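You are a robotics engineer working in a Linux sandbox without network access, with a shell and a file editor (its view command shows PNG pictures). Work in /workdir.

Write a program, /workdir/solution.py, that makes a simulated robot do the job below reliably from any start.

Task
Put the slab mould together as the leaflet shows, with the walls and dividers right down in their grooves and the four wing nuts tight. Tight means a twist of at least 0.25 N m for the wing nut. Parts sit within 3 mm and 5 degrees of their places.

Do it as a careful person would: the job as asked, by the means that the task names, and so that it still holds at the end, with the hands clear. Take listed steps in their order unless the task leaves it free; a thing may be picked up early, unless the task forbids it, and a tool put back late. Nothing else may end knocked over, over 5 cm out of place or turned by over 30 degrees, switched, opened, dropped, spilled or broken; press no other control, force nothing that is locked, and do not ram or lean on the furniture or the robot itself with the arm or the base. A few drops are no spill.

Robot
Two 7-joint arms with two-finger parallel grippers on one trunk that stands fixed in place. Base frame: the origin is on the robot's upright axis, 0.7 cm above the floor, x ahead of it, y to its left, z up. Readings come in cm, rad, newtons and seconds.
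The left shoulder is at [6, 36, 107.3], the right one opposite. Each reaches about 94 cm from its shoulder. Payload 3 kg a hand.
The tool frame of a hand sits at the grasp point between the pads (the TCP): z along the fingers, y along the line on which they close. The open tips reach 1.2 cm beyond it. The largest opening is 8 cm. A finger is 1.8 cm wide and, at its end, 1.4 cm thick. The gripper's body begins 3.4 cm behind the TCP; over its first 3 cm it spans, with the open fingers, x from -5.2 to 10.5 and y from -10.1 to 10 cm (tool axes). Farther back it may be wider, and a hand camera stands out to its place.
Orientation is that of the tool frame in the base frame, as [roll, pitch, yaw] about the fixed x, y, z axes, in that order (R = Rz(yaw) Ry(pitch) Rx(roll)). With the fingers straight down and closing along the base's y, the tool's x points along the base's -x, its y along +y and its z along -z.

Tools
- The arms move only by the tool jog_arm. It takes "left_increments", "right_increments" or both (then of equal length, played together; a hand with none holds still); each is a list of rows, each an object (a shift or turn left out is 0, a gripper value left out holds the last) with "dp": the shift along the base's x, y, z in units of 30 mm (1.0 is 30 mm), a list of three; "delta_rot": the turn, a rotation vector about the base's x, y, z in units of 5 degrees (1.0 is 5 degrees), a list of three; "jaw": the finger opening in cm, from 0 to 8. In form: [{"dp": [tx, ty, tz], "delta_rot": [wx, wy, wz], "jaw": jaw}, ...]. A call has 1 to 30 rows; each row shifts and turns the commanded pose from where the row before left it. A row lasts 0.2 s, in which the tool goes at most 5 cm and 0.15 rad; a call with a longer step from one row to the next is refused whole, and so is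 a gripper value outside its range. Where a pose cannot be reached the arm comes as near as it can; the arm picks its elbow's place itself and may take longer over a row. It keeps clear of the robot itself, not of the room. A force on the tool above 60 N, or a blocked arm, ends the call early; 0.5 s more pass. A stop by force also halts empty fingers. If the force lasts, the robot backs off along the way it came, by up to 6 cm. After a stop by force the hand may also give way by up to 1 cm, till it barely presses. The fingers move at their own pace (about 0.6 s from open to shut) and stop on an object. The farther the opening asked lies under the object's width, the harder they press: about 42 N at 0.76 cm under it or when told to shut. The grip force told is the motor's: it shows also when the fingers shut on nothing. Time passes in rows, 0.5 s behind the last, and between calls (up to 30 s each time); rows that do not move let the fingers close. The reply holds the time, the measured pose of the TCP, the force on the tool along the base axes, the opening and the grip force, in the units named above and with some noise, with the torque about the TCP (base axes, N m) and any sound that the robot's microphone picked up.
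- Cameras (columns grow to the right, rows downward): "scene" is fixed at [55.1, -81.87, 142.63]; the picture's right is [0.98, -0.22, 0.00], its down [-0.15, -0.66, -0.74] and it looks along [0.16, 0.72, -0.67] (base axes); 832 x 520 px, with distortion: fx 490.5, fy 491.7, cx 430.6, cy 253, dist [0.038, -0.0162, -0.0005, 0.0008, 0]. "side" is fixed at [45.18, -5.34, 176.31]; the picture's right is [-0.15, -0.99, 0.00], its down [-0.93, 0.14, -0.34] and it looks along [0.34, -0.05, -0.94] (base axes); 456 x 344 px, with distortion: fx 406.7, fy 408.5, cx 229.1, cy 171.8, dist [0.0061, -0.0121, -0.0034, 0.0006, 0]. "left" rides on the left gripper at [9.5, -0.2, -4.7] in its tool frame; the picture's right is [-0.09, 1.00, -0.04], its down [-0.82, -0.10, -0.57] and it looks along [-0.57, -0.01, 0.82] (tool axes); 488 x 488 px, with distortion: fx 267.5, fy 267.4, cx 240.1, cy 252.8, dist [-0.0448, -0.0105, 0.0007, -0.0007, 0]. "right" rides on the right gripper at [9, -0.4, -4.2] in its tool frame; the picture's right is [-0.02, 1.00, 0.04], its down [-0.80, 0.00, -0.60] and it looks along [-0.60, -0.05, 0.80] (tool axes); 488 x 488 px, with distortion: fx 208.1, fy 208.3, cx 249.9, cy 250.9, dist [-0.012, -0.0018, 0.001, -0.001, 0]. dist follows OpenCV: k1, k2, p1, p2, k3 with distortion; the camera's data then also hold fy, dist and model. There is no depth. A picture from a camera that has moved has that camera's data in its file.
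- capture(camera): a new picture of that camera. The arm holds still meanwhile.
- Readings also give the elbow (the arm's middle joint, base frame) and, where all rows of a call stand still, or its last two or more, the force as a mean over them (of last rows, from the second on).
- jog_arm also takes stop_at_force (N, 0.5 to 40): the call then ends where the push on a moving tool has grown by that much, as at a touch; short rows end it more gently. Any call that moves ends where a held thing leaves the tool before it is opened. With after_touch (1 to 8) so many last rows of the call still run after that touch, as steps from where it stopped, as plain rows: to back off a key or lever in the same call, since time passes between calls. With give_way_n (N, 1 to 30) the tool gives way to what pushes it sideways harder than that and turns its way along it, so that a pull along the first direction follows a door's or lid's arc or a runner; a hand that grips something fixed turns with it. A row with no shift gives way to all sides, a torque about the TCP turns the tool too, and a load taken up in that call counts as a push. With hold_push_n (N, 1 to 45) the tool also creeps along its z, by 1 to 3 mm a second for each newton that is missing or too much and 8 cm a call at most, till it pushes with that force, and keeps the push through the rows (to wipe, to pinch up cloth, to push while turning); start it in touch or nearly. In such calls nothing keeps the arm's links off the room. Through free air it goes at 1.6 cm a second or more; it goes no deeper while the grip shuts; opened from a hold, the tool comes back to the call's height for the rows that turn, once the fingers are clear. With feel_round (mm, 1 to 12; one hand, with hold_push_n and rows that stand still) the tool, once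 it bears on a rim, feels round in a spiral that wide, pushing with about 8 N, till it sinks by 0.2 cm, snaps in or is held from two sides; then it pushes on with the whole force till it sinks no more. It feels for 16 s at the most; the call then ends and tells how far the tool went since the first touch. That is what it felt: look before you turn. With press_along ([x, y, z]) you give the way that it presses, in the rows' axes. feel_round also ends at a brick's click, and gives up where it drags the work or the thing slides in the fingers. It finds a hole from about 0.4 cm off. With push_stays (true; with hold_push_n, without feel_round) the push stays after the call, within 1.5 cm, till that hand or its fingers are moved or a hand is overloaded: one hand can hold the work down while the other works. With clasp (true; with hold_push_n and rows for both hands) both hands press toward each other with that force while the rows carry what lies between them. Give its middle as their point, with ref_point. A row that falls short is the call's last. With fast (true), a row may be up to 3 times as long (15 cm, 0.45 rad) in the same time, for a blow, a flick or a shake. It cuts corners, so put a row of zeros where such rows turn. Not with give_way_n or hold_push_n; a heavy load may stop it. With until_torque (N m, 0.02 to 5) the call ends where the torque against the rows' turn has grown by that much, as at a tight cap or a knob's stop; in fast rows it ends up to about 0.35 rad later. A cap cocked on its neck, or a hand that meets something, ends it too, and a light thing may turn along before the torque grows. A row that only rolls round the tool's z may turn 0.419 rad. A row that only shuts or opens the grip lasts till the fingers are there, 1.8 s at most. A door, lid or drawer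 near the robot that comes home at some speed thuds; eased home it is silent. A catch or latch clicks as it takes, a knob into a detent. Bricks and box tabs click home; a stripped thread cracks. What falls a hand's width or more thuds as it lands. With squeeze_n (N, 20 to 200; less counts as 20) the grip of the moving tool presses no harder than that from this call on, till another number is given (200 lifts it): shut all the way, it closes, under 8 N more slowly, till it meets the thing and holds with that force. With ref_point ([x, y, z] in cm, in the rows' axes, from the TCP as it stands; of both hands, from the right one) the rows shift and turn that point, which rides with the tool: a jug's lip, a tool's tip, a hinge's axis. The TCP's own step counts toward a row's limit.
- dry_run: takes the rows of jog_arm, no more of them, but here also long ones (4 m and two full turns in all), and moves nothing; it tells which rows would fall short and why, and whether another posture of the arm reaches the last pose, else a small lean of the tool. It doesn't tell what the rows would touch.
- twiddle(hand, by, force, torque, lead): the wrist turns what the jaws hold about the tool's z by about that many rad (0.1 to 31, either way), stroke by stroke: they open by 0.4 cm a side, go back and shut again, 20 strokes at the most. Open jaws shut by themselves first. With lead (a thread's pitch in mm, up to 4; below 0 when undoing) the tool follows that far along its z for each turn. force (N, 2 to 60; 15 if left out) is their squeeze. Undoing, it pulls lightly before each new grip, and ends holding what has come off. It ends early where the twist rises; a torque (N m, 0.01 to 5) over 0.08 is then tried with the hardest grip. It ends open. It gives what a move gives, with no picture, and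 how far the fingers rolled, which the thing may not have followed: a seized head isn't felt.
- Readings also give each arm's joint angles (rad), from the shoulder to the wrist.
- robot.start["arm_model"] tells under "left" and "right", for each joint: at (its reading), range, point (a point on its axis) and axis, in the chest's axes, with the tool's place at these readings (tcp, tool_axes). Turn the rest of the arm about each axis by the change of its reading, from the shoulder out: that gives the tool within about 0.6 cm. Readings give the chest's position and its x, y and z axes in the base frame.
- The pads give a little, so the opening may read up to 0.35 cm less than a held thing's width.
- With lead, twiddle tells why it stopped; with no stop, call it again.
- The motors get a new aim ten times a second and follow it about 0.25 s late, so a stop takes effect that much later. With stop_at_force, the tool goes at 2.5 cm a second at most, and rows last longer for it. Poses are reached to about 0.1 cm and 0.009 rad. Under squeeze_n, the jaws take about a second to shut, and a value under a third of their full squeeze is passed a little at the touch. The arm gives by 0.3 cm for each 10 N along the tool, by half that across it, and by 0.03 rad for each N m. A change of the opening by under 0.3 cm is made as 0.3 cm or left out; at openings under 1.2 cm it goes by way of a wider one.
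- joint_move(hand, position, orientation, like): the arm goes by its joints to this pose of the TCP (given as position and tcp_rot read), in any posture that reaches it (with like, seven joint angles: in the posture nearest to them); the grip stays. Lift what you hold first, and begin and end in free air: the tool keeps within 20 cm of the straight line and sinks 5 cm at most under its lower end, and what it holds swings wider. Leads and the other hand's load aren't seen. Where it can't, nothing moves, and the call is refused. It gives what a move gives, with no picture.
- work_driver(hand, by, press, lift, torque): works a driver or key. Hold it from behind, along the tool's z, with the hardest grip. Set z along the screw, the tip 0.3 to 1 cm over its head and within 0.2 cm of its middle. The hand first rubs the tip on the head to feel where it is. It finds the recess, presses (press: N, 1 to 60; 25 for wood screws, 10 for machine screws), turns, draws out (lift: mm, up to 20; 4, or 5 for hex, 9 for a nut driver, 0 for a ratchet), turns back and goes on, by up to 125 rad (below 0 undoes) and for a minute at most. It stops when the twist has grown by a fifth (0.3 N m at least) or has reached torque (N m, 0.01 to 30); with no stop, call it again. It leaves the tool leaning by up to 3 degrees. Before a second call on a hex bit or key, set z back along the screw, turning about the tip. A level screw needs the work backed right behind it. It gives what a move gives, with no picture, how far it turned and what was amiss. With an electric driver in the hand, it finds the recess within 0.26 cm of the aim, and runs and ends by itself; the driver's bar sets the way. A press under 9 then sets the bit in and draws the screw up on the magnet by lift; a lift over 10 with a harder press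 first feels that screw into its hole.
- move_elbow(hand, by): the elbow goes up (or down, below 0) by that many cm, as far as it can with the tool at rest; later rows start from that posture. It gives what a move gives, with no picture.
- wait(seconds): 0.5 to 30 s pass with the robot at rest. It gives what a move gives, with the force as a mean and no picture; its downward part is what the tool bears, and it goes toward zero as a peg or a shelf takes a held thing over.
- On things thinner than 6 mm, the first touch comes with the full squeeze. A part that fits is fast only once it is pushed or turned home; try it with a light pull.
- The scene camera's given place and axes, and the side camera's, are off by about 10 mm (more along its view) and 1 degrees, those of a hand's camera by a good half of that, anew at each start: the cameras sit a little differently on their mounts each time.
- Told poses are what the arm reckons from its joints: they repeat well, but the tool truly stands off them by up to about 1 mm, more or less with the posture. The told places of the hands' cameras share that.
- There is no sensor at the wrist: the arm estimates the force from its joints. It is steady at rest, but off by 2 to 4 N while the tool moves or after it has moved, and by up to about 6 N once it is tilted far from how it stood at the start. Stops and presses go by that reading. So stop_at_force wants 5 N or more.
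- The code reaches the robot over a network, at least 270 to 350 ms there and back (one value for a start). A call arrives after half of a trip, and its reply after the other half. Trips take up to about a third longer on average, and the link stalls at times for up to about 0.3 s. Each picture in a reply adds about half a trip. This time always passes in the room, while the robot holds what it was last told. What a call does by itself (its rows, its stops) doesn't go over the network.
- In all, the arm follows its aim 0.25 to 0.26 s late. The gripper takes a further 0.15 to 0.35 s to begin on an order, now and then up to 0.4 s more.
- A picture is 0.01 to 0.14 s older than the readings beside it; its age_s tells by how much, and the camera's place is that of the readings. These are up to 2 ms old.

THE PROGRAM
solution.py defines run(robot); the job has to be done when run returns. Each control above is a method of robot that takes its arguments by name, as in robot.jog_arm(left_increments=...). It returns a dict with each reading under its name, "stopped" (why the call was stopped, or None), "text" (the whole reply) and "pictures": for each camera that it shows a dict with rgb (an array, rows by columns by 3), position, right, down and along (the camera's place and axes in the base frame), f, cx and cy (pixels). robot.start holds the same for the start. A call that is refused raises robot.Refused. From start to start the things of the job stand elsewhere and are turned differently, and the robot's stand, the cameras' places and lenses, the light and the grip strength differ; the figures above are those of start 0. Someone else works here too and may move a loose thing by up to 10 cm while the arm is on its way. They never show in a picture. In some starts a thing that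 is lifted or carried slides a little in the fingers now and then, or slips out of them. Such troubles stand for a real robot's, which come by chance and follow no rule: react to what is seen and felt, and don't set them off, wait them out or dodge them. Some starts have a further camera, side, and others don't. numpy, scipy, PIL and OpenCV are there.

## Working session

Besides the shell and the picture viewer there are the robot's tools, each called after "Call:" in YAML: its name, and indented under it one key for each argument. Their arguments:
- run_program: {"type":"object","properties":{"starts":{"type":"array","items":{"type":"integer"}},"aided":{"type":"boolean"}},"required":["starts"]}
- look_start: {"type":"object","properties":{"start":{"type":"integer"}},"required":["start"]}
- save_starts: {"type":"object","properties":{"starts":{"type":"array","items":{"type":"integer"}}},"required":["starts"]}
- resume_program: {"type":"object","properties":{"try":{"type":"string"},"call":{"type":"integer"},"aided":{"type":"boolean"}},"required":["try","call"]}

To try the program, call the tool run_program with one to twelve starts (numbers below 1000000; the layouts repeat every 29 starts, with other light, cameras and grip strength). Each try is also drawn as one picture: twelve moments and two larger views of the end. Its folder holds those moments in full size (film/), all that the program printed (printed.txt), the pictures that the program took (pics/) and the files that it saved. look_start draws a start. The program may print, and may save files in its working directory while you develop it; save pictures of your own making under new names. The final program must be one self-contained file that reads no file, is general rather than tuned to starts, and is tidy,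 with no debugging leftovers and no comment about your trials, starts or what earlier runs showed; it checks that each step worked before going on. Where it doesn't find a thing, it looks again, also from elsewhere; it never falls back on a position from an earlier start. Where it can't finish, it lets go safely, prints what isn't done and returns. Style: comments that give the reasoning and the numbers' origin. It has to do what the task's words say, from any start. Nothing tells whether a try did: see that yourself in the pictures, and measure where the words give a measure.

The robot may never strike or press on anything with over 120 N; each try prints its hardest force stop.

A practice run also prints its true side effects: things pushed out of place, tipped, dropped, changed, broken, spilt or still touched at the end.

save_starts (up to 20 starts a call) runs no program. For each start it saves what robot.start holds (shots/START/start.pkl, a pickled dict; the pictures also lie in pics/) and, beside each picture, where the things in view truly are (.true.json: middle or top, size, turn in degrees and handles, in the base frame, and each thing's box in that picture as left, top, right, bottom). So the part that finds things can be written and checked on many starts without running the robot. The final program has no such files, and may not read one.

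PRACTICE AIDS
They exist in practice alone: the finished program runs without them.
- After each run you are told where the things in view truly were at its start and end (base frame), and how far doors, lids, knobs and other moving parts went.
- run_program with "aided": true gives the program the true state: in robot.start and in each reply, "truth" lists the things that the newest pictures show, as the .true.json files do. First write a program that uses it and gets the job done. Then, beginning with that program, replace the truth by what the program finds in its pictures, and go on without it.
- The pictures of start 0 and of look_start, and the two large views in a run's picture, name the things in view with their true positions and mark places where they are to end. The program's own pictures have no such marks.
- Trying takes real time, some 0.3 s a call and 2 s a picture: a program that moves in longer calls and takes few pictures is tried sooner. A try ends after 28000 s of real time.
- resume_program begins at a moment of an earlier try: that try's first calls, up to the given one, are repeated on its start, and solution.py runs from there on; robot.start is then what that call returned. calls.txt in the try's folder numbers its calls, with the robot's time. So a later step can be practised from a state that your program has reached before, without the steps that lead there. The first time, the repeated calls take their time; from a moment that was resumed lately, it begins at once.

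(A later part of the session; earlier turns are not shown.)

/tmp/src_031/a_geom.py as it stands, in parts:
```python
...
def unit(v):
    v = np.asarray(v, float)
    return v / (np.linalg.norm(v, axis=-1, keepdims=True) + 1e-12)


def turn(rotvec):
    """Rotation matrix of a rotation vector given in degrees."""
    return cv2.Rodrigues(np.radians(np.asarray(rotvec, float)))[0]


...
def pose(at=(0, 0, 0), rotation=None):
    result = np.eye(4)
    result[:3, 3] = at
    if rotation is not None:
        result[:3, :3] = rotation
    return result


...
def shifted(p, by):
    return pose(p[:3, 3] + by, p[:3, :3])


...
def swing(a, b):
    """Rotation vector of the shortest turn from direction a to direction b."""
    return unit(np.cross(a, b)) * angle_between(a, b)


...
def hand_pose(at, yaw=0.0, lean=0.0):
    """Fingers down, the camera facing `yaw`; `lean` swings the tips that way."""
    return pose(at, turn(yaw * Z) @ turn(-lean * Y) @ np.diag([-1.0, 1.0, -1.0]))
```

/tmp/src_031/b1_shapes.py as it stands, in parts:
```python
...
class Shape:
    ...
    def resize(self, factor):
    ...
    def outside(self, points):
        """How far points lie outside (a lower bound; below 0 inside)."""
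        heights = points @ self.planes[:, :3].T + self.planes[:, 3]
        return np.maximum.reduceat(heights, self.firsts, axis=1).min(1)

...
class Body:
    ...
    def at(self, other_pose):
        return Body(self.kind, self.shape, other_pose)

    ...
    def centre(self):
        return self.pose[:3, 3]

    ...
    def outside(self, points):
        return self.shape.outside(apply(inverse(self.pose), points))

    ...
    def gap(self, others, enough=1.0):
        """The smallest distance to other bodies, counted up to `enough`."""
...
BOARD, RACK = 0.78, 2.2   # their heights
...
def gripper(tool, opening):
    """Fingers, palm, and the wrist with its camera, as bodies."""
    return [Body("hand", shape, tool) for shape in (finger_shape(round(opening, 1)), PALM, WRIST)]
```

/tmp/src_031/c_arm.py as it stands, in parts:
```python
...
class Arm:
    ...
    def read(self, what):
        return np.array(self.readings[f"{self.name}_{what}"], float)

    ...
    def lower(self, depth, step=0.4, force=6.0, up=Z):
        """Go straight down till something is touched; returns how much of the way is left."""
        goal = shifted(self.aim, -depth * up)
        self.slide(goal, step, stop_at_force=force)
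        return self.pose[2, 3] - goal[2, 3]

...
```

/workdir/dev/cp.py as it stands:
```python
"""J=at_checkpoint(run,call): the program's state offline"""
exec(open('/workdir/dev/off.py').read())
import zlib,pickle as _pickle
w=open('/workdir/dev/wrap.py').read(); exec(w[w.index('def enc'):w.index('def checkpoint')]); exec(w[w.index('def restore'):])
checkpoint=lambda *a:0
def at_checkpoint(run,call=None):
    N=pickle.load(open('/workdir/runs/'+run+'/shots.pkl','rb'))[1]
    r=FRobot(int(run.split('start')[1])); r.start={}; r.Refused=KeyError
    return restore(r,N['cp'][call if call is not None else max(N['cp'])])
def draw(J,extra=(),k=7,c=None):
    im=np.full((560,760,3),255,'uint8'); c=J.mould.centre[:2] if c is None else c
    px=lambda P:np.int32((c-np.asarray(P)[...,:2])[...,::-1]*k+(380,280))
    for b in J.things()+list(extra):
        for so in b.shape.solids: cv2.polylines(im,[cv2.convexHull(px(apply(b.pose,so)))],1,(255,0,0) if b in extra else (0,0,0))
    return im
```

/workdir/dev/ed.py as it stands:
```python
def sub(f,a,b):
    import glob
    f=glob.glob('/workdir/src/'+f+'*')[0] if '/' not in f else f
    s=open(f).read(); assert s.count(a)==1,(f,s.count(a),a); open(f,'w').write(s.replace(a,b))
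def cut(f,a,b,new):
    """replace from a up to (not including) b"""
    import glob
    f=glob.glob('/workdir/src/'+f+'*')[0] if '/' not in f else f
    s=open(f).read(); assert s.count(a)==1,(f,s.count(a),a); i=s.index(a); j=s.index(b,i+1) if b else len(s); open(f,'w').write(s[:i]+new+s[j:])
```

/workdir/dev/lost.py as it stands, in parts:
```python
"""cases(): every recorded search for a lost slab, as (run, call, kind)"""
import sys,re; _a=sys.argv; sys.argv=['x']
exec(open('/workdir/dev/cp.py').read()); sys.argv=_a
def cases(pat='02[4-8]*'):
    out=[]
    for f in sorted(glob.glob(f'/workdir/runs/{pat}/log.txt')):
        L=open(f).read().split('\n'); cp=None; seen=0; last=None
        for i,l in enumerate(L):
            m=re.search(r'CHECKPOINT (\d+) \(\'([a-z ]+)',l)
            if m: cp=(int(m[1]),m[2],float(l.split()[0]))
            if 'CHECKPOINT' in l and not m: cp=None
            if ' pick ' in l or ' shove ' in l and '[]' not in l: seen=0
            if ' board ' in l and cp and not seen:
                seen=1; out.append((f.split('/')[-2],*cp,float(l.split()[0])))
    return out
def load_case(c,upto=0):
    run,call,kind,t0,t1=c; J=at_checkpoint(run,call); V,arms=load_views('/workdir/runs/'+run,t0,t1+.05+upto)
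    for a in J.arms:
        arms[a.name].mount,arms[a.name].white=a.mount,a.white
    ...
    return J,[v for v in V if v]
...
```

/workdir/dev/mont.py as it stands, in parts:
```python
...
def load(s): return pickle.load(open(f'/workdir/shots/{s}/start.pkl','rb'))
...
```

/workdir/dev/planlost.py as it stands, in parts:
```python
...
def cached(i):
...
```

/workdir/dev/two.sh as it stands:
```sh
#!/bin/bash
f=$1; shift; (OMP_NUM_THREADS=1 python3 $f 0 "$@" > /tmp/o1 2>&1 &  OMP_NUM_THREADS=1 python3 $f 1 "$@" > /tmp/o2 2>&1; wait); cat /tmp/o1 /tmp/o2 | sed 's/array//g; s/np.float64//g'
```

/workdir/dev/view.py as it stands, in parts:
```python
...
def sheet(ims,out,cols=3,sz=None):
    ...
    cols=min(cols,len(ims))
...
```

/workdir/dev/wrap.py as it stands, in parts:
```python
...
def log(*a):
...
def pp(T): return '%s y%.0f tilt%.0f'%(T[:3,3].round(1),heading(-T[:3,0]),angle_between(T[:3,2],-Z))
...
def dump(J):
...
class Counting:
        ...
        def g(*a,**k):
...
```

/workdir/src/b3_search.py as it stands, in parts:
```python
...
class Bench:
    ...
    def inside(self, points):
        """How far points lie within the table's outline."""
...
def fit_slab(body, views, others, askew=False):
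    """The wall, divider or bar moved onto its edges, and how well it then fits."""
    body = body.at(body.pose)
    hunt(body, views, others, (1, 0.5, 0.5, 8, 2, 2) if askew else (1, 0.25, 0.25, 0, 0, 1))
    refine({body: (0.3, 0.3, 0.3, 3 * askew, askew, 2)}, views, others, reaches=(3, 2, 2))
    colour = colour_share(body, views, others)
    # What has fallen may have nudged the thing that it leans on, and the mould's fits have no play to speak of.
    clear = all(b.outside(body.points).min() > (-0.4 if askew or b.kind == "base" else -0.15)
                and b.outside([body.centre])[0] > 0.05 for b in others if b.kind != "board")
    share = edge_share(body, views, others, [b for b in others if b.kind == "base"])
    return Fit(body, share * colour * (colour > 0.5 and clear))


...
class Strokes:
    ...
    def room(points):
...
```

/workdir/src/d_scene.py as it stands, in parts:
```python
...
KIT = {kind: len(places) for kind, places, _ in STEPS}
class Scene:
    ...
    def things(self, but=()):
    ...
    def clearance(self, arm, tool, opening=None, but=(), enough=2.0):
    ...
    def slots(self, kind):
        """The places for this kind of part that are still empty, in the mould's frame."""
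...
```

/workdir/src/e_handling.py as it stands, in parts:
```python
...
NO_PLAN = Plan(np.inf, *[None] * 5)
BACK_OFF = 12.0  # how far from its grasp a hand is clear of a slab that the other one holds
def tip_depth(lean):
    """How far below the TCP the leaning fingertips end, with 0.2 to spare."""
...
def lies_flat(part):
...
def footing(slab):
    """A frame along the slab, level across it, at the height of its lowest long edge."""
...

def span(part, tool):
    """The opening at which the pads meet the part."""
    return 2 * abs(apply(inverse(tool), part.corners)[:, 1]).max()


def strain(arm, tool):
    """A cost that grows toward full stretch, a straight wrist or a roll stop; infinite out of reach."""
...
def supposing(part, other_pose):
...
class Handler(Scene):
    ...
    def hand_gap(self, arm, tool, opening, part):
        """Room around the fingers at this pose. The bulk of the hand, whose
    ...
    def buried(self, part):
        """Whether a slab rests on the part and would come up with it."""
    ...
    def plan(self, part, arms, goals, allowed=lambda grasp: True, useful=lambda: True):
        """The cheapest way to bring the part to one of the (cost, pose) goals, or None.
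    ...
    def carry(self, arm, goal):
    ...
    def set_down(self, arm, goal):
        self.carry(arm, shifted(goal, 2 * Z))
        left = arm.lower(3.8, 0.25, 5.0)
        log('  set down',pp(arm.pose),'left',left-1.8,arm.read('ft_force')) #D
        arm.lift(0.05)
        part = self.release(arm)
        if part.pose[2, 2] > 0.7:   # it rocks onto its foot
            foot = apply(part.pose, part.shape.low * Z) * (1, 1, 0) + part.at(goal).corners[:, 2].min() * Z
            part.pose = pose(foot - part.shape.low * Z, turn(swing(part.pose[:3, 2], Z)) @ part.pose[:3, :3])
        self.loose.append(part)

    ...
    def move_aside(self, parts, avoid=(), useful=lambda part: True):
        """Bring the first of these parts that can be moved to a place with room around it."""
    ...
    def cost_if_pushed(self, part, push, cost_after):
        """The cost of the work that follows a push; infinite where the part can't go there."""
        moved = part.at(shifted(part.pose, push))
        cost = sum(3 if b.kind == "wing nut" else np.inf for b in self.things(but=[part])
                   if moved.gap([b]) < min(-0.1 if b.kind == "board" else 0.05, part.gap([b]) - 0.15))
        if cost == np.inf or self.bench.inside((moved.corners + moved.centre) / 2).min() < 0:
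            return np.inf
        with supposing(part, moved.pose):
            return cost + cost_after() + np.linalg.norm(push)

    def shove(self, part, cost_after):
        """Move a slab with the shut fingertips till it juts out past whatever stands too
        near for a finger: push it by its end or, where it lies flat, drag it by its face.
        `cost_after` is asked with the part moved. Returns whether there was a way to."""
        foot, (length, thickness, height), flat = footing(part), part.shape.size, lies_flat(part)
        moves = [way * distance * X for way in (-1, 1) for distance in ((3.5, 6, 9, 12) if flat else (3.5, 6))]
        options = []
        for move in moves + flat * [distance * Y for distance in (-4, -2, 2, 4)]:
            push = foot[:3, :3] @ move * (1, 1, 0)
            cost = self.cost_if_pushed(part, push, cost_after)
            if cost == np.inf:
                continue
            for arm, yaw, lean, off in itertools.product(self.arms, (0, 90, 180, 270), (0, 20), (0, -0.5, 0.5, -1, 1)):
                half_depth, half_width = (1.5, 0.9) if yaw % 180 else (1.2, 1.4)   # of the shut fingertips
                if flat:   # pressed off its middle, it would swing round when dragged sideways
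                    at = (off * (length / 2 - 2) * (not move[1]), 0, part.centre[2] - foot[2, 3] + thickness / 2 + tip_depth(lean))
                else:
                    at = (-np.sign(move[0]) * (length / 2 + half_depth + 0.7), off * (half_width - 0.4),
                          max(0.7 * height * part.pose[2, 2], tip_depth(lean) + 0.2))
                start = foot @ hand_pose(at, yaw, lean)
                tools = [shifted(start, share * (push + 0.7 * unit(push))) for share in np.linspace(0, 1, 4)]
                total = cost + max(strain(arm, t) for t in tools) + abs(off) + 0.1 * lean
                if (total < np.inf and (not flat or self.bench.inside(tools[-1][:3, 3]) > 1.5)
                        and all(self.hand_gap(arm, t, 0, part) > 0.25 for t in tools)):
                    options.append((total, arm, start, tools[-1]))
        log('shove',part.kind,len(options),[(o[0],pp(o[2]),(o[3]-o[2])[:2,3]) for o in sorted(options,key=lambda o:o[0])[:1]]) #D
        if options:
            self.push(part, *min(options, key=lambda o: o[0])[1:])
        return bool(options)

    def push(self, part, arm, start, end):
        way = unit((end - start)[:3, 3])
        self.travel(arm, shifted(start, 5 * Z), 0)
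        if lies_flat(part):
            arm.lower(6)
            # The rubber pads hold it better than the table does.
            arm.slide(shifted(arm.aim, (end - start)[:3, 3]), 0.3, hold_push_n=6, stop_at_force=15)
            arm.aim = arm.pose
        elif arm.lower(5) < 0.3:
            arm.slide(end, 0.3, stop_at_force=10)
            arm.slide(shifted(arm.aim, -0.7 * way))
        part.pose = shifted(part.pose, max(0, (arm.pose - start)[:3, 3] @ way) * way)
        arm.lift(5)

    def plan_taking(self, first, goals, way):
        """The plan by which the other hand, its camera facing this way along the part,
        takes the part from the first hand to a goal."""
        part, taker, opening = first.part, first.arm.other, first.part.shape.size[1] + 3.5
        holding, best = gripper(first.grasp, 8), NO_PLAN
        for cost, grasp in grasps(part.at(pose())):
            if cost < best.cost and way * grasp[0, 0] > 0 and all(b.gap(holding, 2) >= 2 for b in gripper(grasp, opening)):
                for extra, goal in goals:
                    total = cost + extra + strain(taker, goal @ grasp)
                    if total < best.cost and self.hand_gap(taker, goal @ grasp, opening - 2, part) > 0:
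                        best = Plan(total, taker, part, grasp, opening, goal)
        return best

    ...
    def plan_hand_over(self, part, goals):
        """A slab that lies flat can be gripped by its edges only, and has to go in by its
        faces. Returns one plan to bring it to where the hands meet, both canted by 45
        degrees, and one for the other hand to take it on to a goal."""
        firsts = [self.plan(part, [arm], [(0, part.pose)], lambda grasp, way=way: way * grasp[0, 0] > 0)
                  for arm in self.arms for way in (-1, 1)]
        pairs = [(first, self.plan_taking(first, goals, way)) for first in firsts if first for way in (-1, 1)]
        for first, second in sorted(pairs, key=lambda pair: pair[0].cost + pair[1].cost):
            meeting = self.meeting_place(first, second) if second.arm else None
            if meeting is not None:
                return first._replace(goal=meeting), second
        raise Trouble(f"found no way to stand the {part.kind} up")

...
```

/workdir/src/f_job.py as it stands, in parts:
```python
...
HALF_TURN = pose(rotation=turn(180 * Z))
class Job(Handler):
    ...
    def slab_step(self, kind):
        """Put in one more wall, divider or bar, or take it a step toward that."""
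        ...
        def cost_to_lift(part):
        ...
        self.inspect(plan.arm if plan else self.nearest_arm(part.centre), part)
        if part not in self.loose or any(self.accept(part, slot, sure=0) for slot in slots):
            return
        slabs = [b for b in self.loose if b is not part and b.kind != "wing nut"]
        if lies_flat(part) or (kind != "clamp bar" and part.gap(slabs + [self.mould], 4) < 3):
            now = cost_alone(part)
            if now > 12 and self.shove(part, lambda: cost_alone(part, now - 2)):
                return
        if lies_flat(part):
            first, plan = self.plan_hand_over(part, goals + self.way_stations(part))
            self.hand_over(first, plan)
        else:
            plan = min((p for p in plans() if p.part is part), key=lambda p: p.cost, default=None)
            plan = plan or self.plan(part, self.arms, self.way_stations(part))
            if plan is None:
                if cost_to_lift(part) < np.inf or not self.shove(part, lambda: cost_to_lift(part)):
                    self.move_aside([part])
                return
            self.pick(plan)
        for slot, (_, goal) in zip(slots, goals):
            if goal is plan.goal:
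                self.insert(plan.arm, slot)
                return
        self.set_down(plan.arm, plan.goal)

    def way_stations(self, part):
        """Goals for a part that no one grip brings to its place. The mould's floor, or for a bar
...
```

View /workdir/dev/v.png

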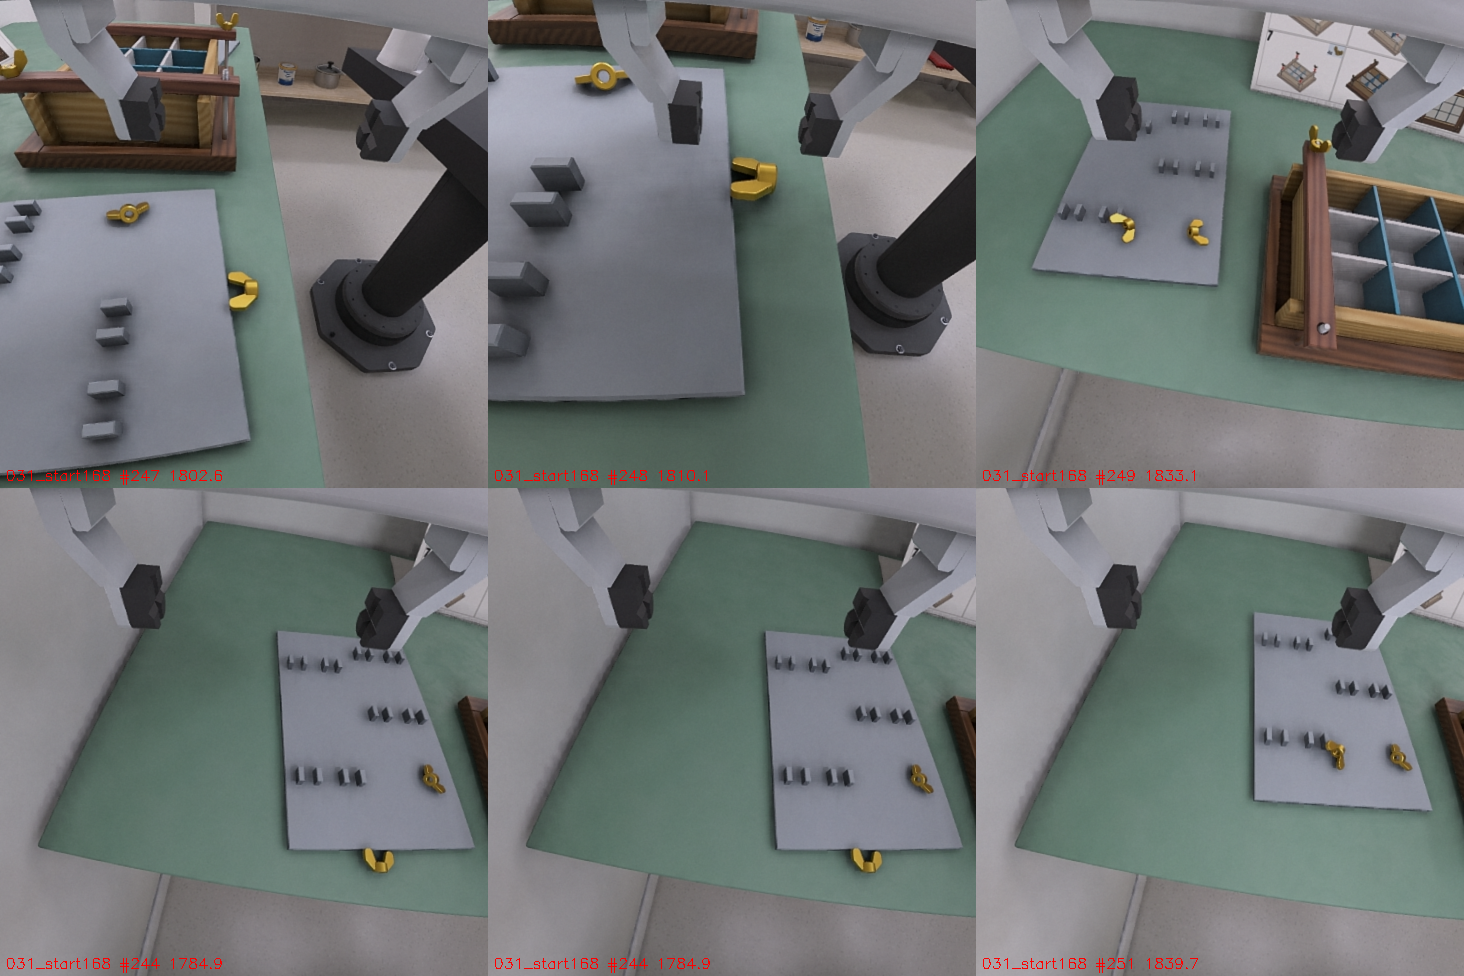

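```bash
cd /workdir && cat > /tmp/e1.py <<'EOF'
exec(open('dev/ed.py').read())
sub('e_','''        self.carry(arm, shifted(goal, 2 * Z))
        left = arm.lower(3.8, 0.25, 5.0)
''','''        self.carry(arm, shifted(goal, (RACK + 1) * Z))
        left = arm.lower(RACK + 2.8, 0.25, 5.0)
''')
EOF
python3 /tmp/e1.py; cat > /tmp/t3.py <<'EOF'
exec(open('/workdir/dev/cp.py').read())
ims=[]
for run,call in (('031_start174',367),('031_start174',632),('031_start181',565),('031_start167',565),('031_start172',611)):
    J=at_checkpoint(run,call); kind=next(k for k in KIT if J.slots(k))
    P=[b for b in J.loose if b.kind==kind]; P.sort(key=lambda b:abs(b.pose[2,2]))
    print(run,call,kind,[((b.centre-J.bench.height*Z).round(1),b.pose[2,:3].round(2)) for b in P])
    im=draw(J,extra=P[:1],k=14,c=P[0].centre[:2]); 
    t=J.arms[0].readings['t']; S=pickle.load(open(f'/workdir/runs/{run}/shots.pkl','rb'))[0]
    i=min(i for i,p in enumerate(S) if p['t']>t)
    ims+=[cv2.resize(im[:,100:660],(400,400),interpolation=cv2.INTER_AREA)]+[cv2.resize(np.ascontiguousarray(cv2.imdecode(S[j]['png'],1)[::-1,::-1]),(400,400),interpolation=cv2.INTER_AREA) for j in (i,)]
sheet(ims,'/workdir/dev/v.png',4)
EOF
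python3 /tmp/t3.py
```

```text
031_start174 367 white divider [(array([ 69.1, -31.2,   2.6]), array([-0.  , -0.64,  0.77])), (array([ 69.2, -29.2,   3.1]), array([-0.  ,  0.03,  1.  ]))]
031_start174 632 white divider [(array([ 68.3, -27.1,   1.4]), array([ 0.  , -0.82,  0.57]))]
031_start181 565 white divider [(array([ 77.1, -23.2,   1.2]), array([-0.  , -0.88, -0.48])), (array([ 94.2, -16.4,   2.8]), array([0.01, 0.71, 0.71]))]
031_start167 565 white divider [(array([ 69.7, -19.2,   0.1]), array([-0.  , -1.  , -0.02]))]
031_start172 611 clamp bar [(array([ 81.3, -44. ,   2.4]), array([0.04, 0.85, 0.53]))]
```

View /workdir/dev/v.png

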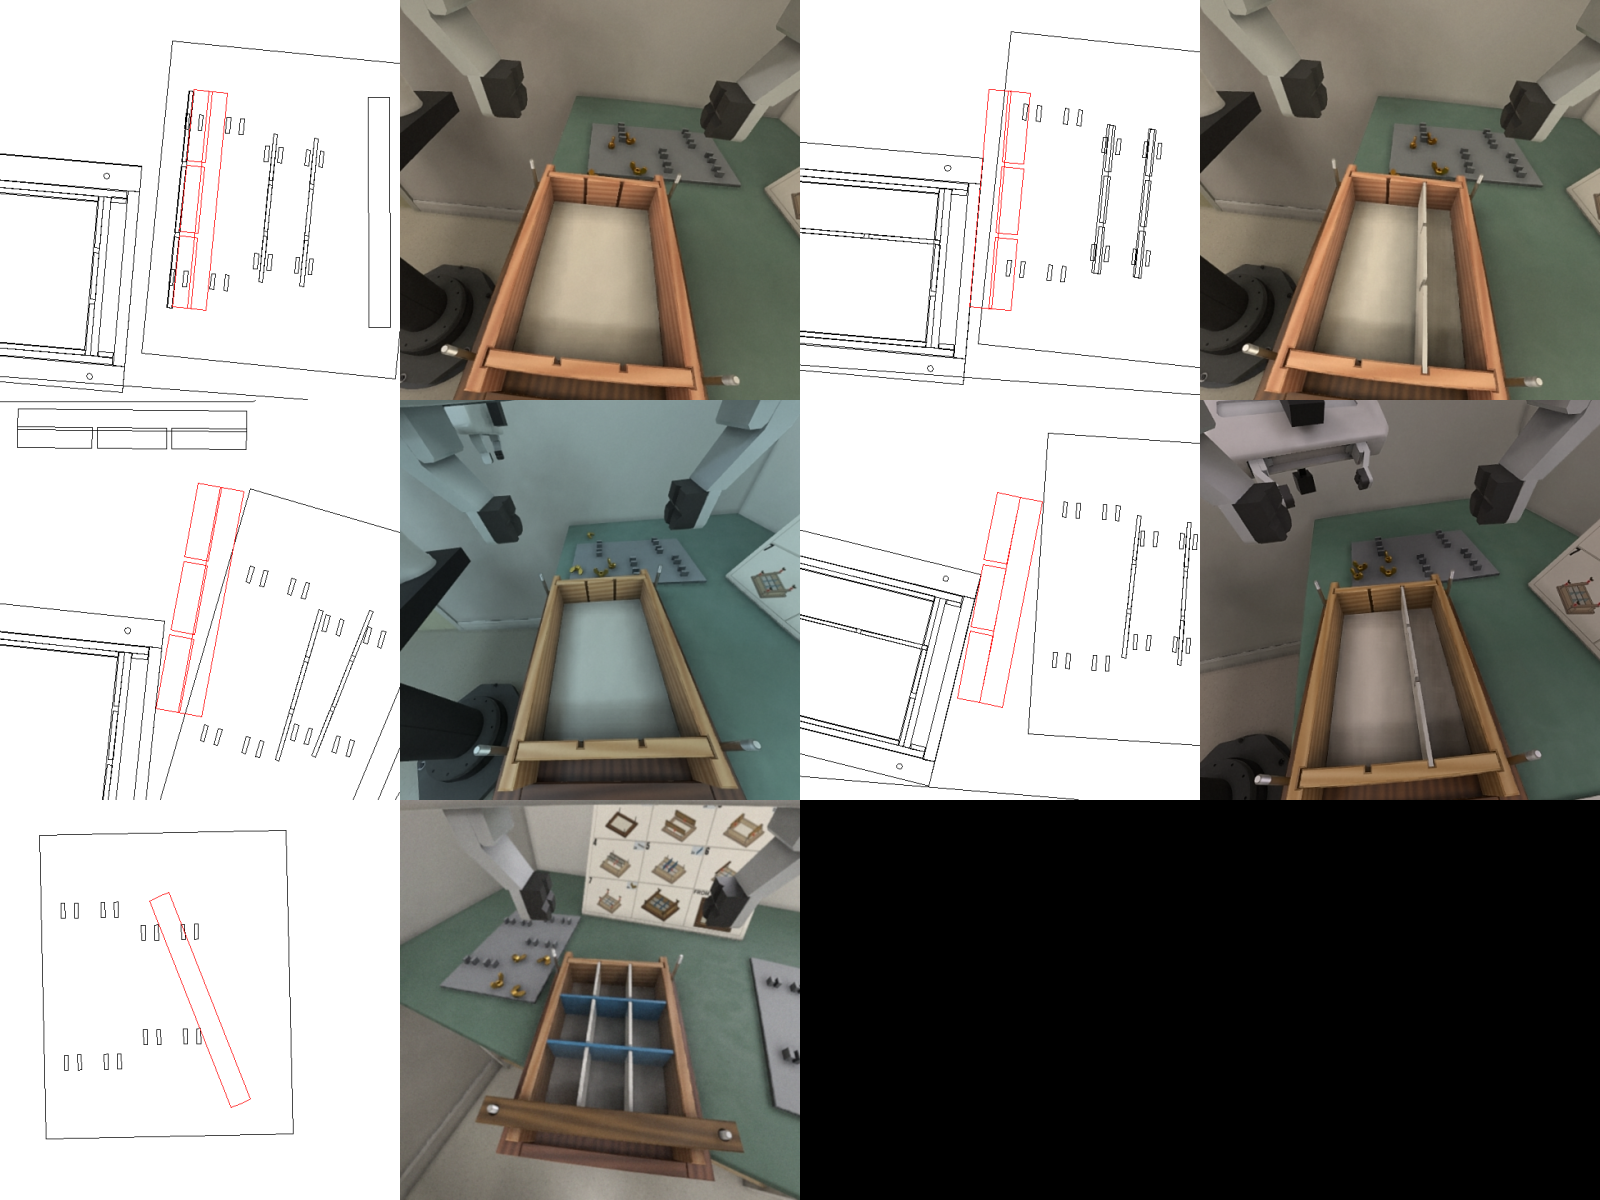

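```bash
cd /workdir && f(){ awk -v c="CHECKPOINT $2 " 'index($0,c){p=1} p' runs/031_start$1/log.txt | grep "pick\|TROUBLE\|shove\|  left\|meet\|found white\|found clamp" | sed 's/np.float64//g; s/  */ /g; s/array//g' | cut -c1-150 | head -$3; echo; }; f 174 367 22; f 174 632 12; f 181 565 14; f 167 565 4; f 172 611 6
```

```text
1087.5 found clamp bar None
1087.5 shove white divider 0 []
1087.5 shove white divider 0 []
1129.1 found clamp bar None
1144.4 found clamp bar None
1144.4 TROUBLE found no way to move the white divider
1183.5 found clamp bar None
1183.5 shove white divider 0 []
1183.5 shove white divider 0 []
1219.6 found clamp bar None
1235.0 found clamp bar None
1235.0 TROUBLE found no way to move the white divider
1273.6 found clamp bar None
1273.6 shove white divider 0 []
1273.6 shove white divider 0 []
1314.3 found clamp bar None
1329.3 found clamp bar None
1329.3 TROUBLE found no way to move the white divider
1369.3 found clamp bar None
1369.3 shove white divider 0 []
1369.3 shove white divider 0 []
1405.8 found clamp bar None

1992.0 found clamp bar None
1992.0 shove white divider 0 []
1992.0 TROUBLE found no way to stand the white divider up
2027.1 found clamp bar None
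2027.1 shove white divider 0 []
2027.1 TROUBLE found no way to stand the white divider up
2063.3 found clamp bar None
2063.3 shove white divider 0 []
2063.3 TROUBLE found no way to stand the white divider up
 if self.troubles>MAX_TROUBLES: raise KeyError('too many troubles') #D

1675.8 shove white divider 0 []
1675.8 TROUBLE found no way to stand the white divider up
1707.7 found white divider (([ 72.43, -23.29, 75.59]), -12, ([0. , 0.86, 0.51]))
1727.9 shove white divider 0 []
1727.9 TROUBLE found no way to stand the white divider up
1758.5 shove white divider 0 []
1758.5 TROUBLE found no way to stand the white divider up
1789.4 shove white divider 0 []
1789.4 TROUBLE found no way to stand the white divider up
1820.5 shove white divider 0 []
1820.5 TROUBLE found no way to stand the white divider up
1851.7 shove white divider 0 []
1851.7 TROUBLE found no way to stand the white divider up
1882.2 shove white divider 0 []

1643.7 shove white divider 0 []
1643.7 TROUBLE found no way to stand the white divider up
1675.1 shove white divider 0 []
1675.1 TROUBLE found no way to stand the white divider up

1642.3 meet clamp bar 1.97 [6.57 0.16 0.1 ] 3.34 [-2.63 0. 0.93] 0
1642.3 TROUBLE found no way to stand the clamp bar up
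1674.8 meet clamp bar 1.97 [6.57 0.16 0.1 ] 3.34 [-2.63 0. 0.93] 0
1674.8 TROUBLE found no way to stand the clamp bar up
1707.1 meet clamp bar 1.97 [6.57 0.16 0.1 ] 3.34 [-2.63 0. 0.93] 0
1707.1 TROUBLE found no way to stand the clamp bar up
```

```bash
cd /workdir && cat > /tmp/t4.py <<'EOF'
exec(open('/workdir/dev/cp.py').read())
for run,call in (('031_start174',367),('031_start174',632),('031_start181',565),('031_start167',565)):
    J=at_checkpoint(run,call); kind=next(k for k in KIT if J.slots(k)); J.tried=[]
    P=[b for b in J.loose if b.kind==kind and b.centre[0]<90]
    for part in P:
      print(run,call,part.centre.round(),'buried',J.buried(part),[(b.kind,round(part.gap([b]),2)) for b in J.things(but=[part]) if part.gap([b])<.5])
      foot=footing(part)
      for d in (-12,-6,6,12):
        push=foot[:3,:3]@(d*X)*(1,1,0); moved=part.at(shifted(part.pose,push))
        with supposing(part,moved.pose): c=(J.plan(part,J.arms,[(0,part.pose)]) or NO_PLAN).cost
        print('   ',push[:2].round(),[(b.kind,round(float(moved.gap([b])),2)) for b in J.things(but=[part]) if moved.gap([b])<.1],round(J.bench.inside((moved.corners + moved.centre) / 2).min(),1),c)
EOF
OMP_NUM_THREADS=1 python3 /tmp/t4.py | sed 's/np.float64//g'
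```

```text
031_start174 367 [ 69. -31.  76.] buried False [('board', (0.13)), ('white divider', (0.09))]
    [-12.   1.] [] 1.5 20.401186015518704
    [-6.  1.] [('white divider', 0.09)] 7.5 inf
    [ 6. -1.] [('white divider', 0.09)] 19.5 inf
    [12. -1.] [('white divider', 0.09)] 25.5 12.077534141470032
031_start174 367 [ 69. -29.  77.] buried False [('board', (-0.18)), ('white divider', (0.09))]
    [12. -1.] [('board', -0.18), ('white divider', 0.09)] 25.4 2.2325948889246674
    [ 6. -1.] [('board', -0.18), ('white divider', 0.09)] 19.4 6.953577385300879
    [-6.  1.] [('board', -0.17), ('white divider', 0.09)] 7.4 7.9535773853008775
    [-12.   1.] [('board', -0.17)] 1.4 2.7142857142857144
031_start174 632 [ 68. -27.  75.] buried False [('table', (0.23)), ('board', (0.19)), ('base', (-0.05))]
    [12. -1.] [('base', -0.01)] 24.4 inf
    [ 6. -1.] [('base', -0.03)] 18.4 inf
    [-6.  1.] [('base', -0.06)] 6.4 inf
    [-12.   1.] [('base', -0.07)] 0.4 2.9319028699567315
031_start181 565 [ 77. -23.  75.] buried False [('table', (0.19)), ('base', (0.05))]
    [-12.   2.] [('base', -0.44)] 9.8 inf
    [-6.  1.] [('base', -0.32)] 15.8 inf
    [ 6. -1.] [] 27.8 inf
    [12. -2.] [('leaflet', -1.98), ('white divider', -0.16)] 23.2 inf
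031_start167 565 [ 70. -19.  73.] buried False [('table', (0.27)), ('board', (0.11)), ('base', (0.06))]
    [-12.   2.] [] 2.0 3.4418763860123907
    [-6.  1.] [('base', 0.06)] 7.9 inf
    [ 6. -1.] [('board', -0.35), ('base', 0.06)] 19.9 inf
    [12. -2.] [('leaflet', -0.33), ('board', -0.36), ('base', 0.06)] 25.8 inf
```

```bash
cd /workdir && cat > /tmp/e1.py <<'EOF'
exec(open('dev/ed.py').read())
sub('e_','''        moved = part.at(shifted(part.pose, push))
        cost = sum(3 if b.kind == "wing nut" else np.inf for b in self.things(but=[part])
                   if moved.gap([b]) < min(-0.1 if b.kind == "board" else 0.05, part.gap([b]) - 0.15))
''','''        moved, glance = part.at(shifted(part.pose, push)), 0.06 * np.linalg.norm(push)   # it slides along what it grazes
        cost = sum(3 if b.kind == "wing nut" else np.inf for b in self.things(but=[part])
                   if moved.gap([b]) < min(-0.1 if b.kind == "board" else 0.05, part.gap([b], 2) - 0.15 - glance))
''')
sub('e_','''for distance in ((3.5, 6, 9, 12) if flat else (3.5, 6))]''','''for distance in (3.5, 6, 9, 12)]''')
sub('e_','''(0, 90, 180, 270), (0, 20), (0, -0.5''','''(0, 90, 180, 270), (0, 20, -20), (0, -0.5''')
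sub('e_','''abs(off) + 0.1 * lean''','''abs(off) + 0.1 * abs(lean)''')
sub('e_','''    def push(self, part, arm, start, end):''','''    def shove_clear(self, part):
        """Where no one shove makes room to grip a slab, the first is to take it more into the open."""
        def crowding(limit=np.inf):
            near = [b.outside(part.points) < 2.5 for b in self.things(but=[part]) if b.kind not in ("table", "board")]
            percent = 100 * np.any(near, axis=0).mean()
            return percent if percent < limit else np.inf

        return self.shove(part, functools.partial(crowding, crowding() - 5))

    def push(self, part, arm, start, end):''')
sub('f_','''        if lies_flat(part):
            first, plan''','''        if cost_to_lift(part) == np.inf and (self.shove(part, lambda: cost_to_lift(part)) or self.shove_clear(part)):
            return
        if lies_flat(part):
            first, plan''')
sub('f_','''                if cost_to_lift(part) < np.inf or not self.shove(part, lambda: cost_to_lift(part)):
                    self.move_aside([part])
''','''                self.move_aside([part])
''')
EOF
python3 /tmp/e1.py; cat > dev/plan31.py <<'EOF'
import sys; _a=sys.argv; sys.argv=['x']
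exec(open('/workdir/dev/planlost.py').read()); sys.argv=_a
C=[('031_start174',367),('031_start174',632),('031_start181',565),('031_start167',565),('031_start172',611)]
for i,c in enumerate(C):
    J=at_checkpoint(*c); pickle.dump(([(b.kind,b.pose) for b in J.loose if b.centre[0]<93 or 'div' not in b.kind],J.mould.pose),open('/workdir/dev/cases/%s_%d.pkl'%c,'wb'))
    J=cached(i); kind=next(k for k in KIT if J.slots(k)); t=time.time(); bad=0; log=lambda *a:0
    for _ in range(7):
        if not J.slots(kind) or bad>1: break
        try: J.slab_step(kind)
        except Trouble as e: J.said.append('TROUBLE '+str(e)[:22]); bad+=1
    print(c,kind,J.said,'%.0fs'%(time.time()-t),flush=True)
EOF
OMP_NUM_THREADS=1 python3 dev/plan31.py
```

```text
('031_start174', 367) white divider ['TROUBLE no way to move', 'TROUBLE no way to move'] 88s
('031_start174', 632) white divider ['push [-12.6   1.1]', 'handover 3 5', 'IN'] 10s
('031_start181', 565) white divider ['push [-0.5 -2.7]', 'push [ 4.1 -0.8]', 'TROUBLE found no way to stand ', 'TROUBLE found no way to stand '] 31s
('031_start167', 565) white divider ['push [ 6.6 -1.3]', 'TROUBLE found no way to stand ', 'TROUBLE found no way to stand '] 29s
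('031_start172', 611) clamp bar ['TROUBLE found no way to stand ', 'TROUBLE found no way to stand '] 4s
```

```bash
cd /workdir && cat > /tmp/e1.py <<'EOF'
exec(open('dev/ed.py').read())
sub('e_','''(0, 90, 180, 270), (0, 20, -20), (0, -0.5''','''(0, 90, 180, 270), (0, 20, 30), (0, -0.5''')
sub('e_','''abs(off) + 0.1 * abs(lean)''','''abs(off) + 0.1 * lean''')
sub('e_','''max(0.7 * height * part.pose[2, 2], tip_depth(lean) + 0.2))''','''max(middle + 1, tip_depth(lean) + 0.2))''')
sub('e_','''part.centre[2] - foot[2, 3] + thickness / 2 + tip_depth(lean))''','''middle + thickness / 2 + tip_depth(lean))''')
sub('e_','''        foot, (length, thickness, height), flat = footing(part), part.shape.size, lies_flat(part)
''','''        foot, (length, thickness, _), flat = footing(part), part.shape.size, lies_flat(part)
        middle = part.centre[2] - foot[2, 3]
''')
EOF
python3 /tmp/e1.py; cat > /tmp/t5.py <<'EOF'
exec(open('/workdir/dev/cp.py').read())
J=at_checkpoint('031_start172',611); part=[b for b in J.loose if b.kind=='clamp bar'][0]; J.tried=[]
goals=[(0,J.mould.pose@s@h) for s in J.slots('clamp bar') for h in (pose(),HALF_TURN)]+J.way_stations(part)
print([g[1][:2,3].round() for g in goals])
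for arm in J.arms:
  for way in (-1,1):
    f=J.plan(part,[arm],[(0,part.pose)],lambda g:way*g[0,0]>0)
    print(arm.name,way,f and (f.cost,f.grasp[:3,3],f.grasp[:3,2]))
    if f:
      for w in (-1,1):
        s=J.plan_taking(f,goals,w); print('   ',w,s.cost,s.arm and s.grasp[:3,3])
        if s.arm:
            tilt=turn(swing((f.grasp+s.grasp)[:3,2],-Z)); R=[]
            for x,y,z,yaw in itertools.product((46,52,58,64,70),(-20,-10,0,10,20),(17,27),range(0,360,15)):
                m=pose((x,y,J.mould.centre[2]+z),turn(yaw*Z)@tilt)
                T={p.arm:[m@p.grasp@pose(-b*Z) for b in (0,BACK_OFF)] for p in (f,s)}
                c=sum(strain(a,t) for a in T for t in T[a])
                if c<np.inf: R.append((round(f.arm.room(T[f.arm][0],T[s.arm][1]),1),round(min(J.clearance(a,t,8) for a in T for t in T[a]),1),x,y,z,yaw,round(c,1)))
            print(len(R),np.array(sorted(R)[::-1][:8]))
EOF
export OMP_NUM_THREADS=1; (python3 dev/plan31.py >/tmp/a.txt 2>&1 & python3 /tmp/t5.py; wait; cat /tmp/a.txt) | sed 's/np.float64//g'
```

```text
[array([77., -3.]), array([77., -3.]), array([67., -7.]), array([67., -7.]), array([66., -7.]), array([66., -7.]), array([69., -6.]), array([69., -6.])]
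left -1 None
left 1 None
right -1 None
right 1 ((1.9706615708496602), array([6.567, 0.159, 0.099]), array([ 0.   , -0.848, -0.53 ]))
    -1 3.340077059328419 [-2.627  0.     0.927]
350 [[  1.9   2.   70.   20.   27.  195.    1.1]
 [  1.9   2.   70.   20.   27.  180.    1.5]
 [  1.9   2.   70.   20.   17.  210.    0.8]
 [  1.9   2.   70.   20.   17.  195.    1.3]
 [  1.9   2.   70.   20.   17.  180.    1.7]
 [  1.9   2.   70.   20.   17.  165.    2.1]
 [  1.9   2.   70.   10.   27.  210.    0.2]
 [  1.9   2.   70.   10.   27.  195.    0.7]]
    1 inf None
('031_start174', 367) white divider ['push [ 6.7 -0.7]', 'push [ 4.2 -0.4]', 'pick r 6', 'IN', 'pick r 4', 'IN'] 42s
('031_start174', 632) white divider ['push [ 6.7 -0.6]', 'push [ 9.7 -0.9]', 'TROUBLE found no way to stand ', 'TROUBLE found no way to stand '] 15s
('031_start181', 565) white divider ['push [-0.5 -2.7]', 'push [ 4.1 -0.8]', 'TROUBLE found no way to stand ', 'TROUBLE found no way to stand '] 32s
('031_start167', 565) white divider ['push [ 6.6 -1.3]', 'TROUBLE found no way to stand ', 'TROUBLE found no way to stand '] 32s
('031_start172', 611) clamp bar ['TROUBLE found no way to stand ', 'TROUBLE found no way to stand '] 5s
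```

```bash
cd /workdir && cat > /tmp/e1.py <<'EOF'
exec(open('dev/ed.py').read())
cut('e_','''        foot, (length, thickness, _), flat = footing''','''    def shove_clear''','''        foot, flat, options = footing(part), lies_flat(part), []
        moves = [way * distance * X for way in (-1, 1) for distance in (3.5, 6, 9, 12)]
        for move in moves + flat * [distance * Y for distance in (-4, -2, 2, 4)]:
            push = foot[:3, :3] @ move * (1, 1, 0)
            cost = self.cost_if_pushed(part, push, cost_after)
            for arm, (extra, start) in itertools.product(self.arms, touches(part, move)) if cost < np.inf else ():
                tools = [shifted(start, share * (push + 0.7 * unit(push))) for share in np.linspace(0, 1, 6)]
                total = cost + extra + max(strain(arm, tools[0]), strain(arm, tools[-1]))
                if total < np.inf and (not flat or self.bench.inside(tools[-1][:3, 3]) > 1.5):
                    options.append((total, arm, tools))
        for _, arm, tools in sorted(options, key=lambda o: o[0]):
            if all(self.hand_gap(arm, tool, 0, part) > 0.25 for tool in tools[::-1]):
                log('shove',part.kind,len(options),_,pp(tools[0]),(tools[-1]-tools[0])[:2,3]) #D
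                self.push(part, arm, tools[0], tools[-1])
                return True
        log('shove',part.kind,len(options),[]) #D
        return False

''')
sub('e_','''def span(part, tool):''','''def touches(slab, move):
    """The (cost, pose) ways for the shut fingertips to begin a move, given in the slab's footing."""
    foot, (length, thickness, _) = footing(slab), slab.shape.size
    middle = slab.centre[2] - foot[2, 3]
    for yaw, lean, off in itertools.product((0, 90, 180, 270), (0, -20, 20, 30), (0, -0.5, 0.5, -1, 1)):
        half_depth, half_width = (1.5, 0.9) if yaw % 180 else (1.2, 1.4)   # of the fingertips
        on_face = middle + thickness / 2 + tip_depth(lean)
        if not lies_flat(slab):
            spots = [(-np.sign(move[0]) * (length / 2 + half_depth + 0.7), off * (half_width - 0.4),
                      max(middle + 1, tip_depth(lean) + 0.2))]
        elif move[0]:
            spots = [(off * (length / 2 - 2), aside * slab.shape.size[2], on_face) for aside in (0, -0.25, 0.25)]
        else:   # pressed off its middle, it would swing round when dragged sideways
            spots = [(0, off, on_face)]
        for spot in spots:
            yield abs(off) + abs(spot[1]) + 0.1 * abs(lean), foot @ hand_pose(spot, yaw, lean)


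def span(part, tool):''')
sub('e_','def plan_taking(self, first, goals, way):','def plan_taking(self, first, goals, way, gap):')
sub('e_','''takes the part from the first hand to a goal."""''','''takes the part to a goal from this far beside the first hand."""''')
sub('e_','all(b.gap(holding, 2) >= 2 for','all(b.gap(holding, gap) >= gap for')
sub('e_','''        pairs = [(first, self.plan_taking(first, goals, way)) for first in firsts if first for way in (-1, 1)]
''','''        pairs = [(first, self.plan_taking(first, goals, way, gap))
                 for first in filter(None, firsts) for way in (-1, 1) for gap in (2, 4)]
''')
# no slabs at the leaflet's lower edge
sub('b3_','''    clear = all(b.outside(body.points).min() > (-0.4 if askew or b.kind == "base" else -0.15)
                and b.outside([body.centre])[0] > 0.05 for b in others if b.kind != "board")''','''    clear = all(b.outside(body.points).min() > (-0.4 if askew or b.kind == "base" else -0.15)
                and b.outside([body.centre])[0] > 0.05 for b in others if b.kind != "board")
    # The leaflet's lower edge looks like a white divider that leans there.
    clear &= all(b.outside(body.points).max() > 5 for b in others if b.kind == "leaflet")''')
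EOF
python3 /tmp/e1.py; export OMP_NUM_THREADS=1; (python3 dev/plan31.py >/tmp/a.txt 2>&1 & python3 dev/planlost.py 0 2>&1 | cut -c1-170 > /tmp/b.txt; wait;  python3 dev/planlost.py 1 2>&1| cut -c1-170 >> /tmp/b.txt; cat /tmp/a.txt; grep -c . /tmp/b.txt; grep "TROUBLE\|push\|Error" /tmp/b.txt) | sed 's/np.float64//g'
```

```text
('031_start174', 367) white divider ['push [ 6.7 -0.7]', 'push [ 4.2 -0.4]', 'pick r 6', 'IN', 'pick r 4', 'IN'] 51s
('031_start174', 632) white divider ['push [-12.6   1.1]', 'handover 3 5', 'IN'] 14s
('031_start181', 565) white divider ['push [-0.5 -2.7]', 'push [ 4.1 -0.8]', 'TROUBLE found no way to stand ', 'TROUBLE found no way to stand '] 37s
('031_start167', 565) white divider ['push [ 6.6 -1.3]', 'push [-0.5 -2.7]', 'TROUBLE found no way to stand ', 'TROUBLE found no way to stand '] 48s
('031_start172', 611) clamp bar ['handover 2 7', 'IN'] 3s
48
4 146 clamp bar [ 69 -47  76] [0. 0. 1.] ['push [ 6.7 -0.2]', 'pick r 9', 'IN', 'pick r 2', 'IN'] 9s
10 150 long wall [70 34 76] [-0.  -0.4  0.9] ['TROUBLE no way to move', 'push [ 9.7 -0.5]', 'pick l 10', 'IN', 'pick l 2', 'IN'] 117s
12 150 white divider [ 72 -19  74] [ 0.  -1.  -0.2] ['pick r 7', 'IN', 'push [-6.4 -1.9]', 'handover 3 0', 'IN'] 12s
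32 160 short wall [68  8 77] [-0.  1.  0.] ['push [-0.3  9.7]', 'handover 4 7', 'IN'] 15s
40 162 white divider [ 74 -16  75] [ 0.  1. -0.] ['pick r 2', 'IN', 'push [9.7 0.3]', 'handover 4 7', 'IN'] 7s
46 163 white divider [ 75 -10  75] [0.1 1.  0.2] ['push [-3.8 -1.7]', 'handover 3 1', 'IN'] 8s
7 147 clamp bar [ 75 -40  77] [0. 0. 1.] ['pick r 2', 'IN', 'TROUBLE no clamp bar is to be ', 'TROUBLE no clamp bar is to be '] 0s
9 148 long wall [75 30 77] [ 0.  -0.4  0.9] ['TROUBLE no way to move', 'push [9.4 2.4]', 'push [4.1 1. ]', 'pick l 13', 'IN', 'pick l 3', 'IN'] 196s
13 150 blue divider [ 75 -29  76] [0. 0. 1.] ['push [4.  1.3]', 'pick r 8', 'IN', 'pick r 2', 'IN'] 17s
35 160 clamp bar [ 74 -31  75] [ 0.  -0.1  1. ] ['pick r 2', 'IN', 'TROUBLE no clamp bar is to be ', 'TROUBLE no clamp bar is to be '] 1s
```

```bash
cd /workdir && cat > /tmp/t4.py <<'EOF'
exec(open('/workdir/dev/cp.py').read())
J=at_checkpoint('031_start167',565); J.tried=[]; part=[b for b in J.loose if b.kind=='white divider'][0]; arm=J.arms[1]
foot=footing(part)
for d in (-12,-9,12):
    push=foot[:3,:3]@(d*X)*(1,1,0); print(push,J.cost_if_pushed(part,push,lambda:(J.plan(part,J.arms,[(0,part.pose)]) or NO_PLAN).cost))
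    R=[]
    for e,s in touches(part,d*X):
        T=[shifted(s,k*(push+.7*unit(push))) for k in np.linspace(0,1,6)]
        if max(strain(arm,T[0]),strain(arm,T[-1]))<np.inf and J.bench.inside(T[-1][:3,3])>1.5:
            R.append((min(J.hand_gap(arm,t,0,part) for t in T),pp(s),[[round(float(min(g.gap([b]) for t in T for g in gripper(t,0)[k:k+1])),2) for k in range(3)] for b in [J.mould]+J.boards+J.fixtures[1:]]))
    for r in sorted(R)[::-1][:3]: print(r)
EOF
OMP_NUM_THREADS=1 python3 /tmp/t4.py | sed 's/np.float64//g'
```

```text
[-11.778   2.299   0.   ] 15.441817349189328
((0.1394278823466184), '[ 65.3 -19.5  75.1] y-101 tilt20', [[1.0, 1.0, 0.64], [1.0, 1.0, 1.0], [1.0, 1.0, 1.0], [0.93, 1.0, 1.0], [1.0, 1.0, 1.0]])
((0.1248740343772301), '[ 65.8 -17.2  75.1] y79 tilt20', [[0.21, 0.82, 1.0], [1.0, 1.0, 0.62], [1.0, 1.0, 1.0], [0.93, 1.0, 1.0], [1.0, 1.0, 1.0]])
((0.004648908943119423), '[ 69.9 -18.   75.1] y79 tilt20', [[0.0, 0.65, 1.0], [1.0, 1.0, 0.62], [1.0, 1.0, 1.0], [0.92, 1.0, 1.0], [1.0, 1.0, 1.0]])
[-8.833  1.724  0.   ] inf
((0.9337075260468168), '[ 65.3 -19.5  75.1] y-101 tilt20', [[1.0, 1.0, 1.0], [1.0, 1.0, 1.0], [1.0, 1.0, 1.0], [0.93, 1.0, 1.0], [1.0, 1.0, 1.0]])
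((0.7217420571920758), '[ 65.6 -18.4  75.1] y-101 tilt20', [[1.0, 1.0, 1.0], [1.0, 1.0, 1.0], [1.0, 1.0, 1.0], [0.93, 1.0, 1.0], [1.0, 1.0, 1.0]])
((0.21139303014890665), '[ 65.8 -17.2  75.1] y-101 tilt20', [[0.21, 1.0, 0.92], [1.0, 1.0, 1.0], [1.0, 1.0, 1.0], [0.93, 1.0, 1.0], [1.0, 1.0, 1.0]])
[11.778 -2.299 -0.   ] inf
((-0.03952949779589332), '[ 61.6 -16.4  75.1] y79 tilt20', [[-0.02, 0.67, 1.0], [1.0, 1.0, 0.64], [1.0, 1.0, 1.0], [0.95, 1.0, 1.0], [1.0, 1.0, 1.0]])
((-0.17654049881534917), '[ 61.2 -18.7  75.1] y-101 tilt20', [[1.0, 1.0, 0.32], [1.0, 1.0, 1.0], [1.0, 1.0, 1.0], [0.95, 1.0, 1.0], [1.0, 1.0, 1.0]])
((-0.1879574822493666), '[ 65.3 -19.5  75.1] y-101 tilt20', [[1.0, 1.0, 0.31], [0.77, 1.0, 1.0], [1.0, 1.0, 1.0], [0.93, 1.0, 1.0], [1.0, 1.0, 1.0]])
```

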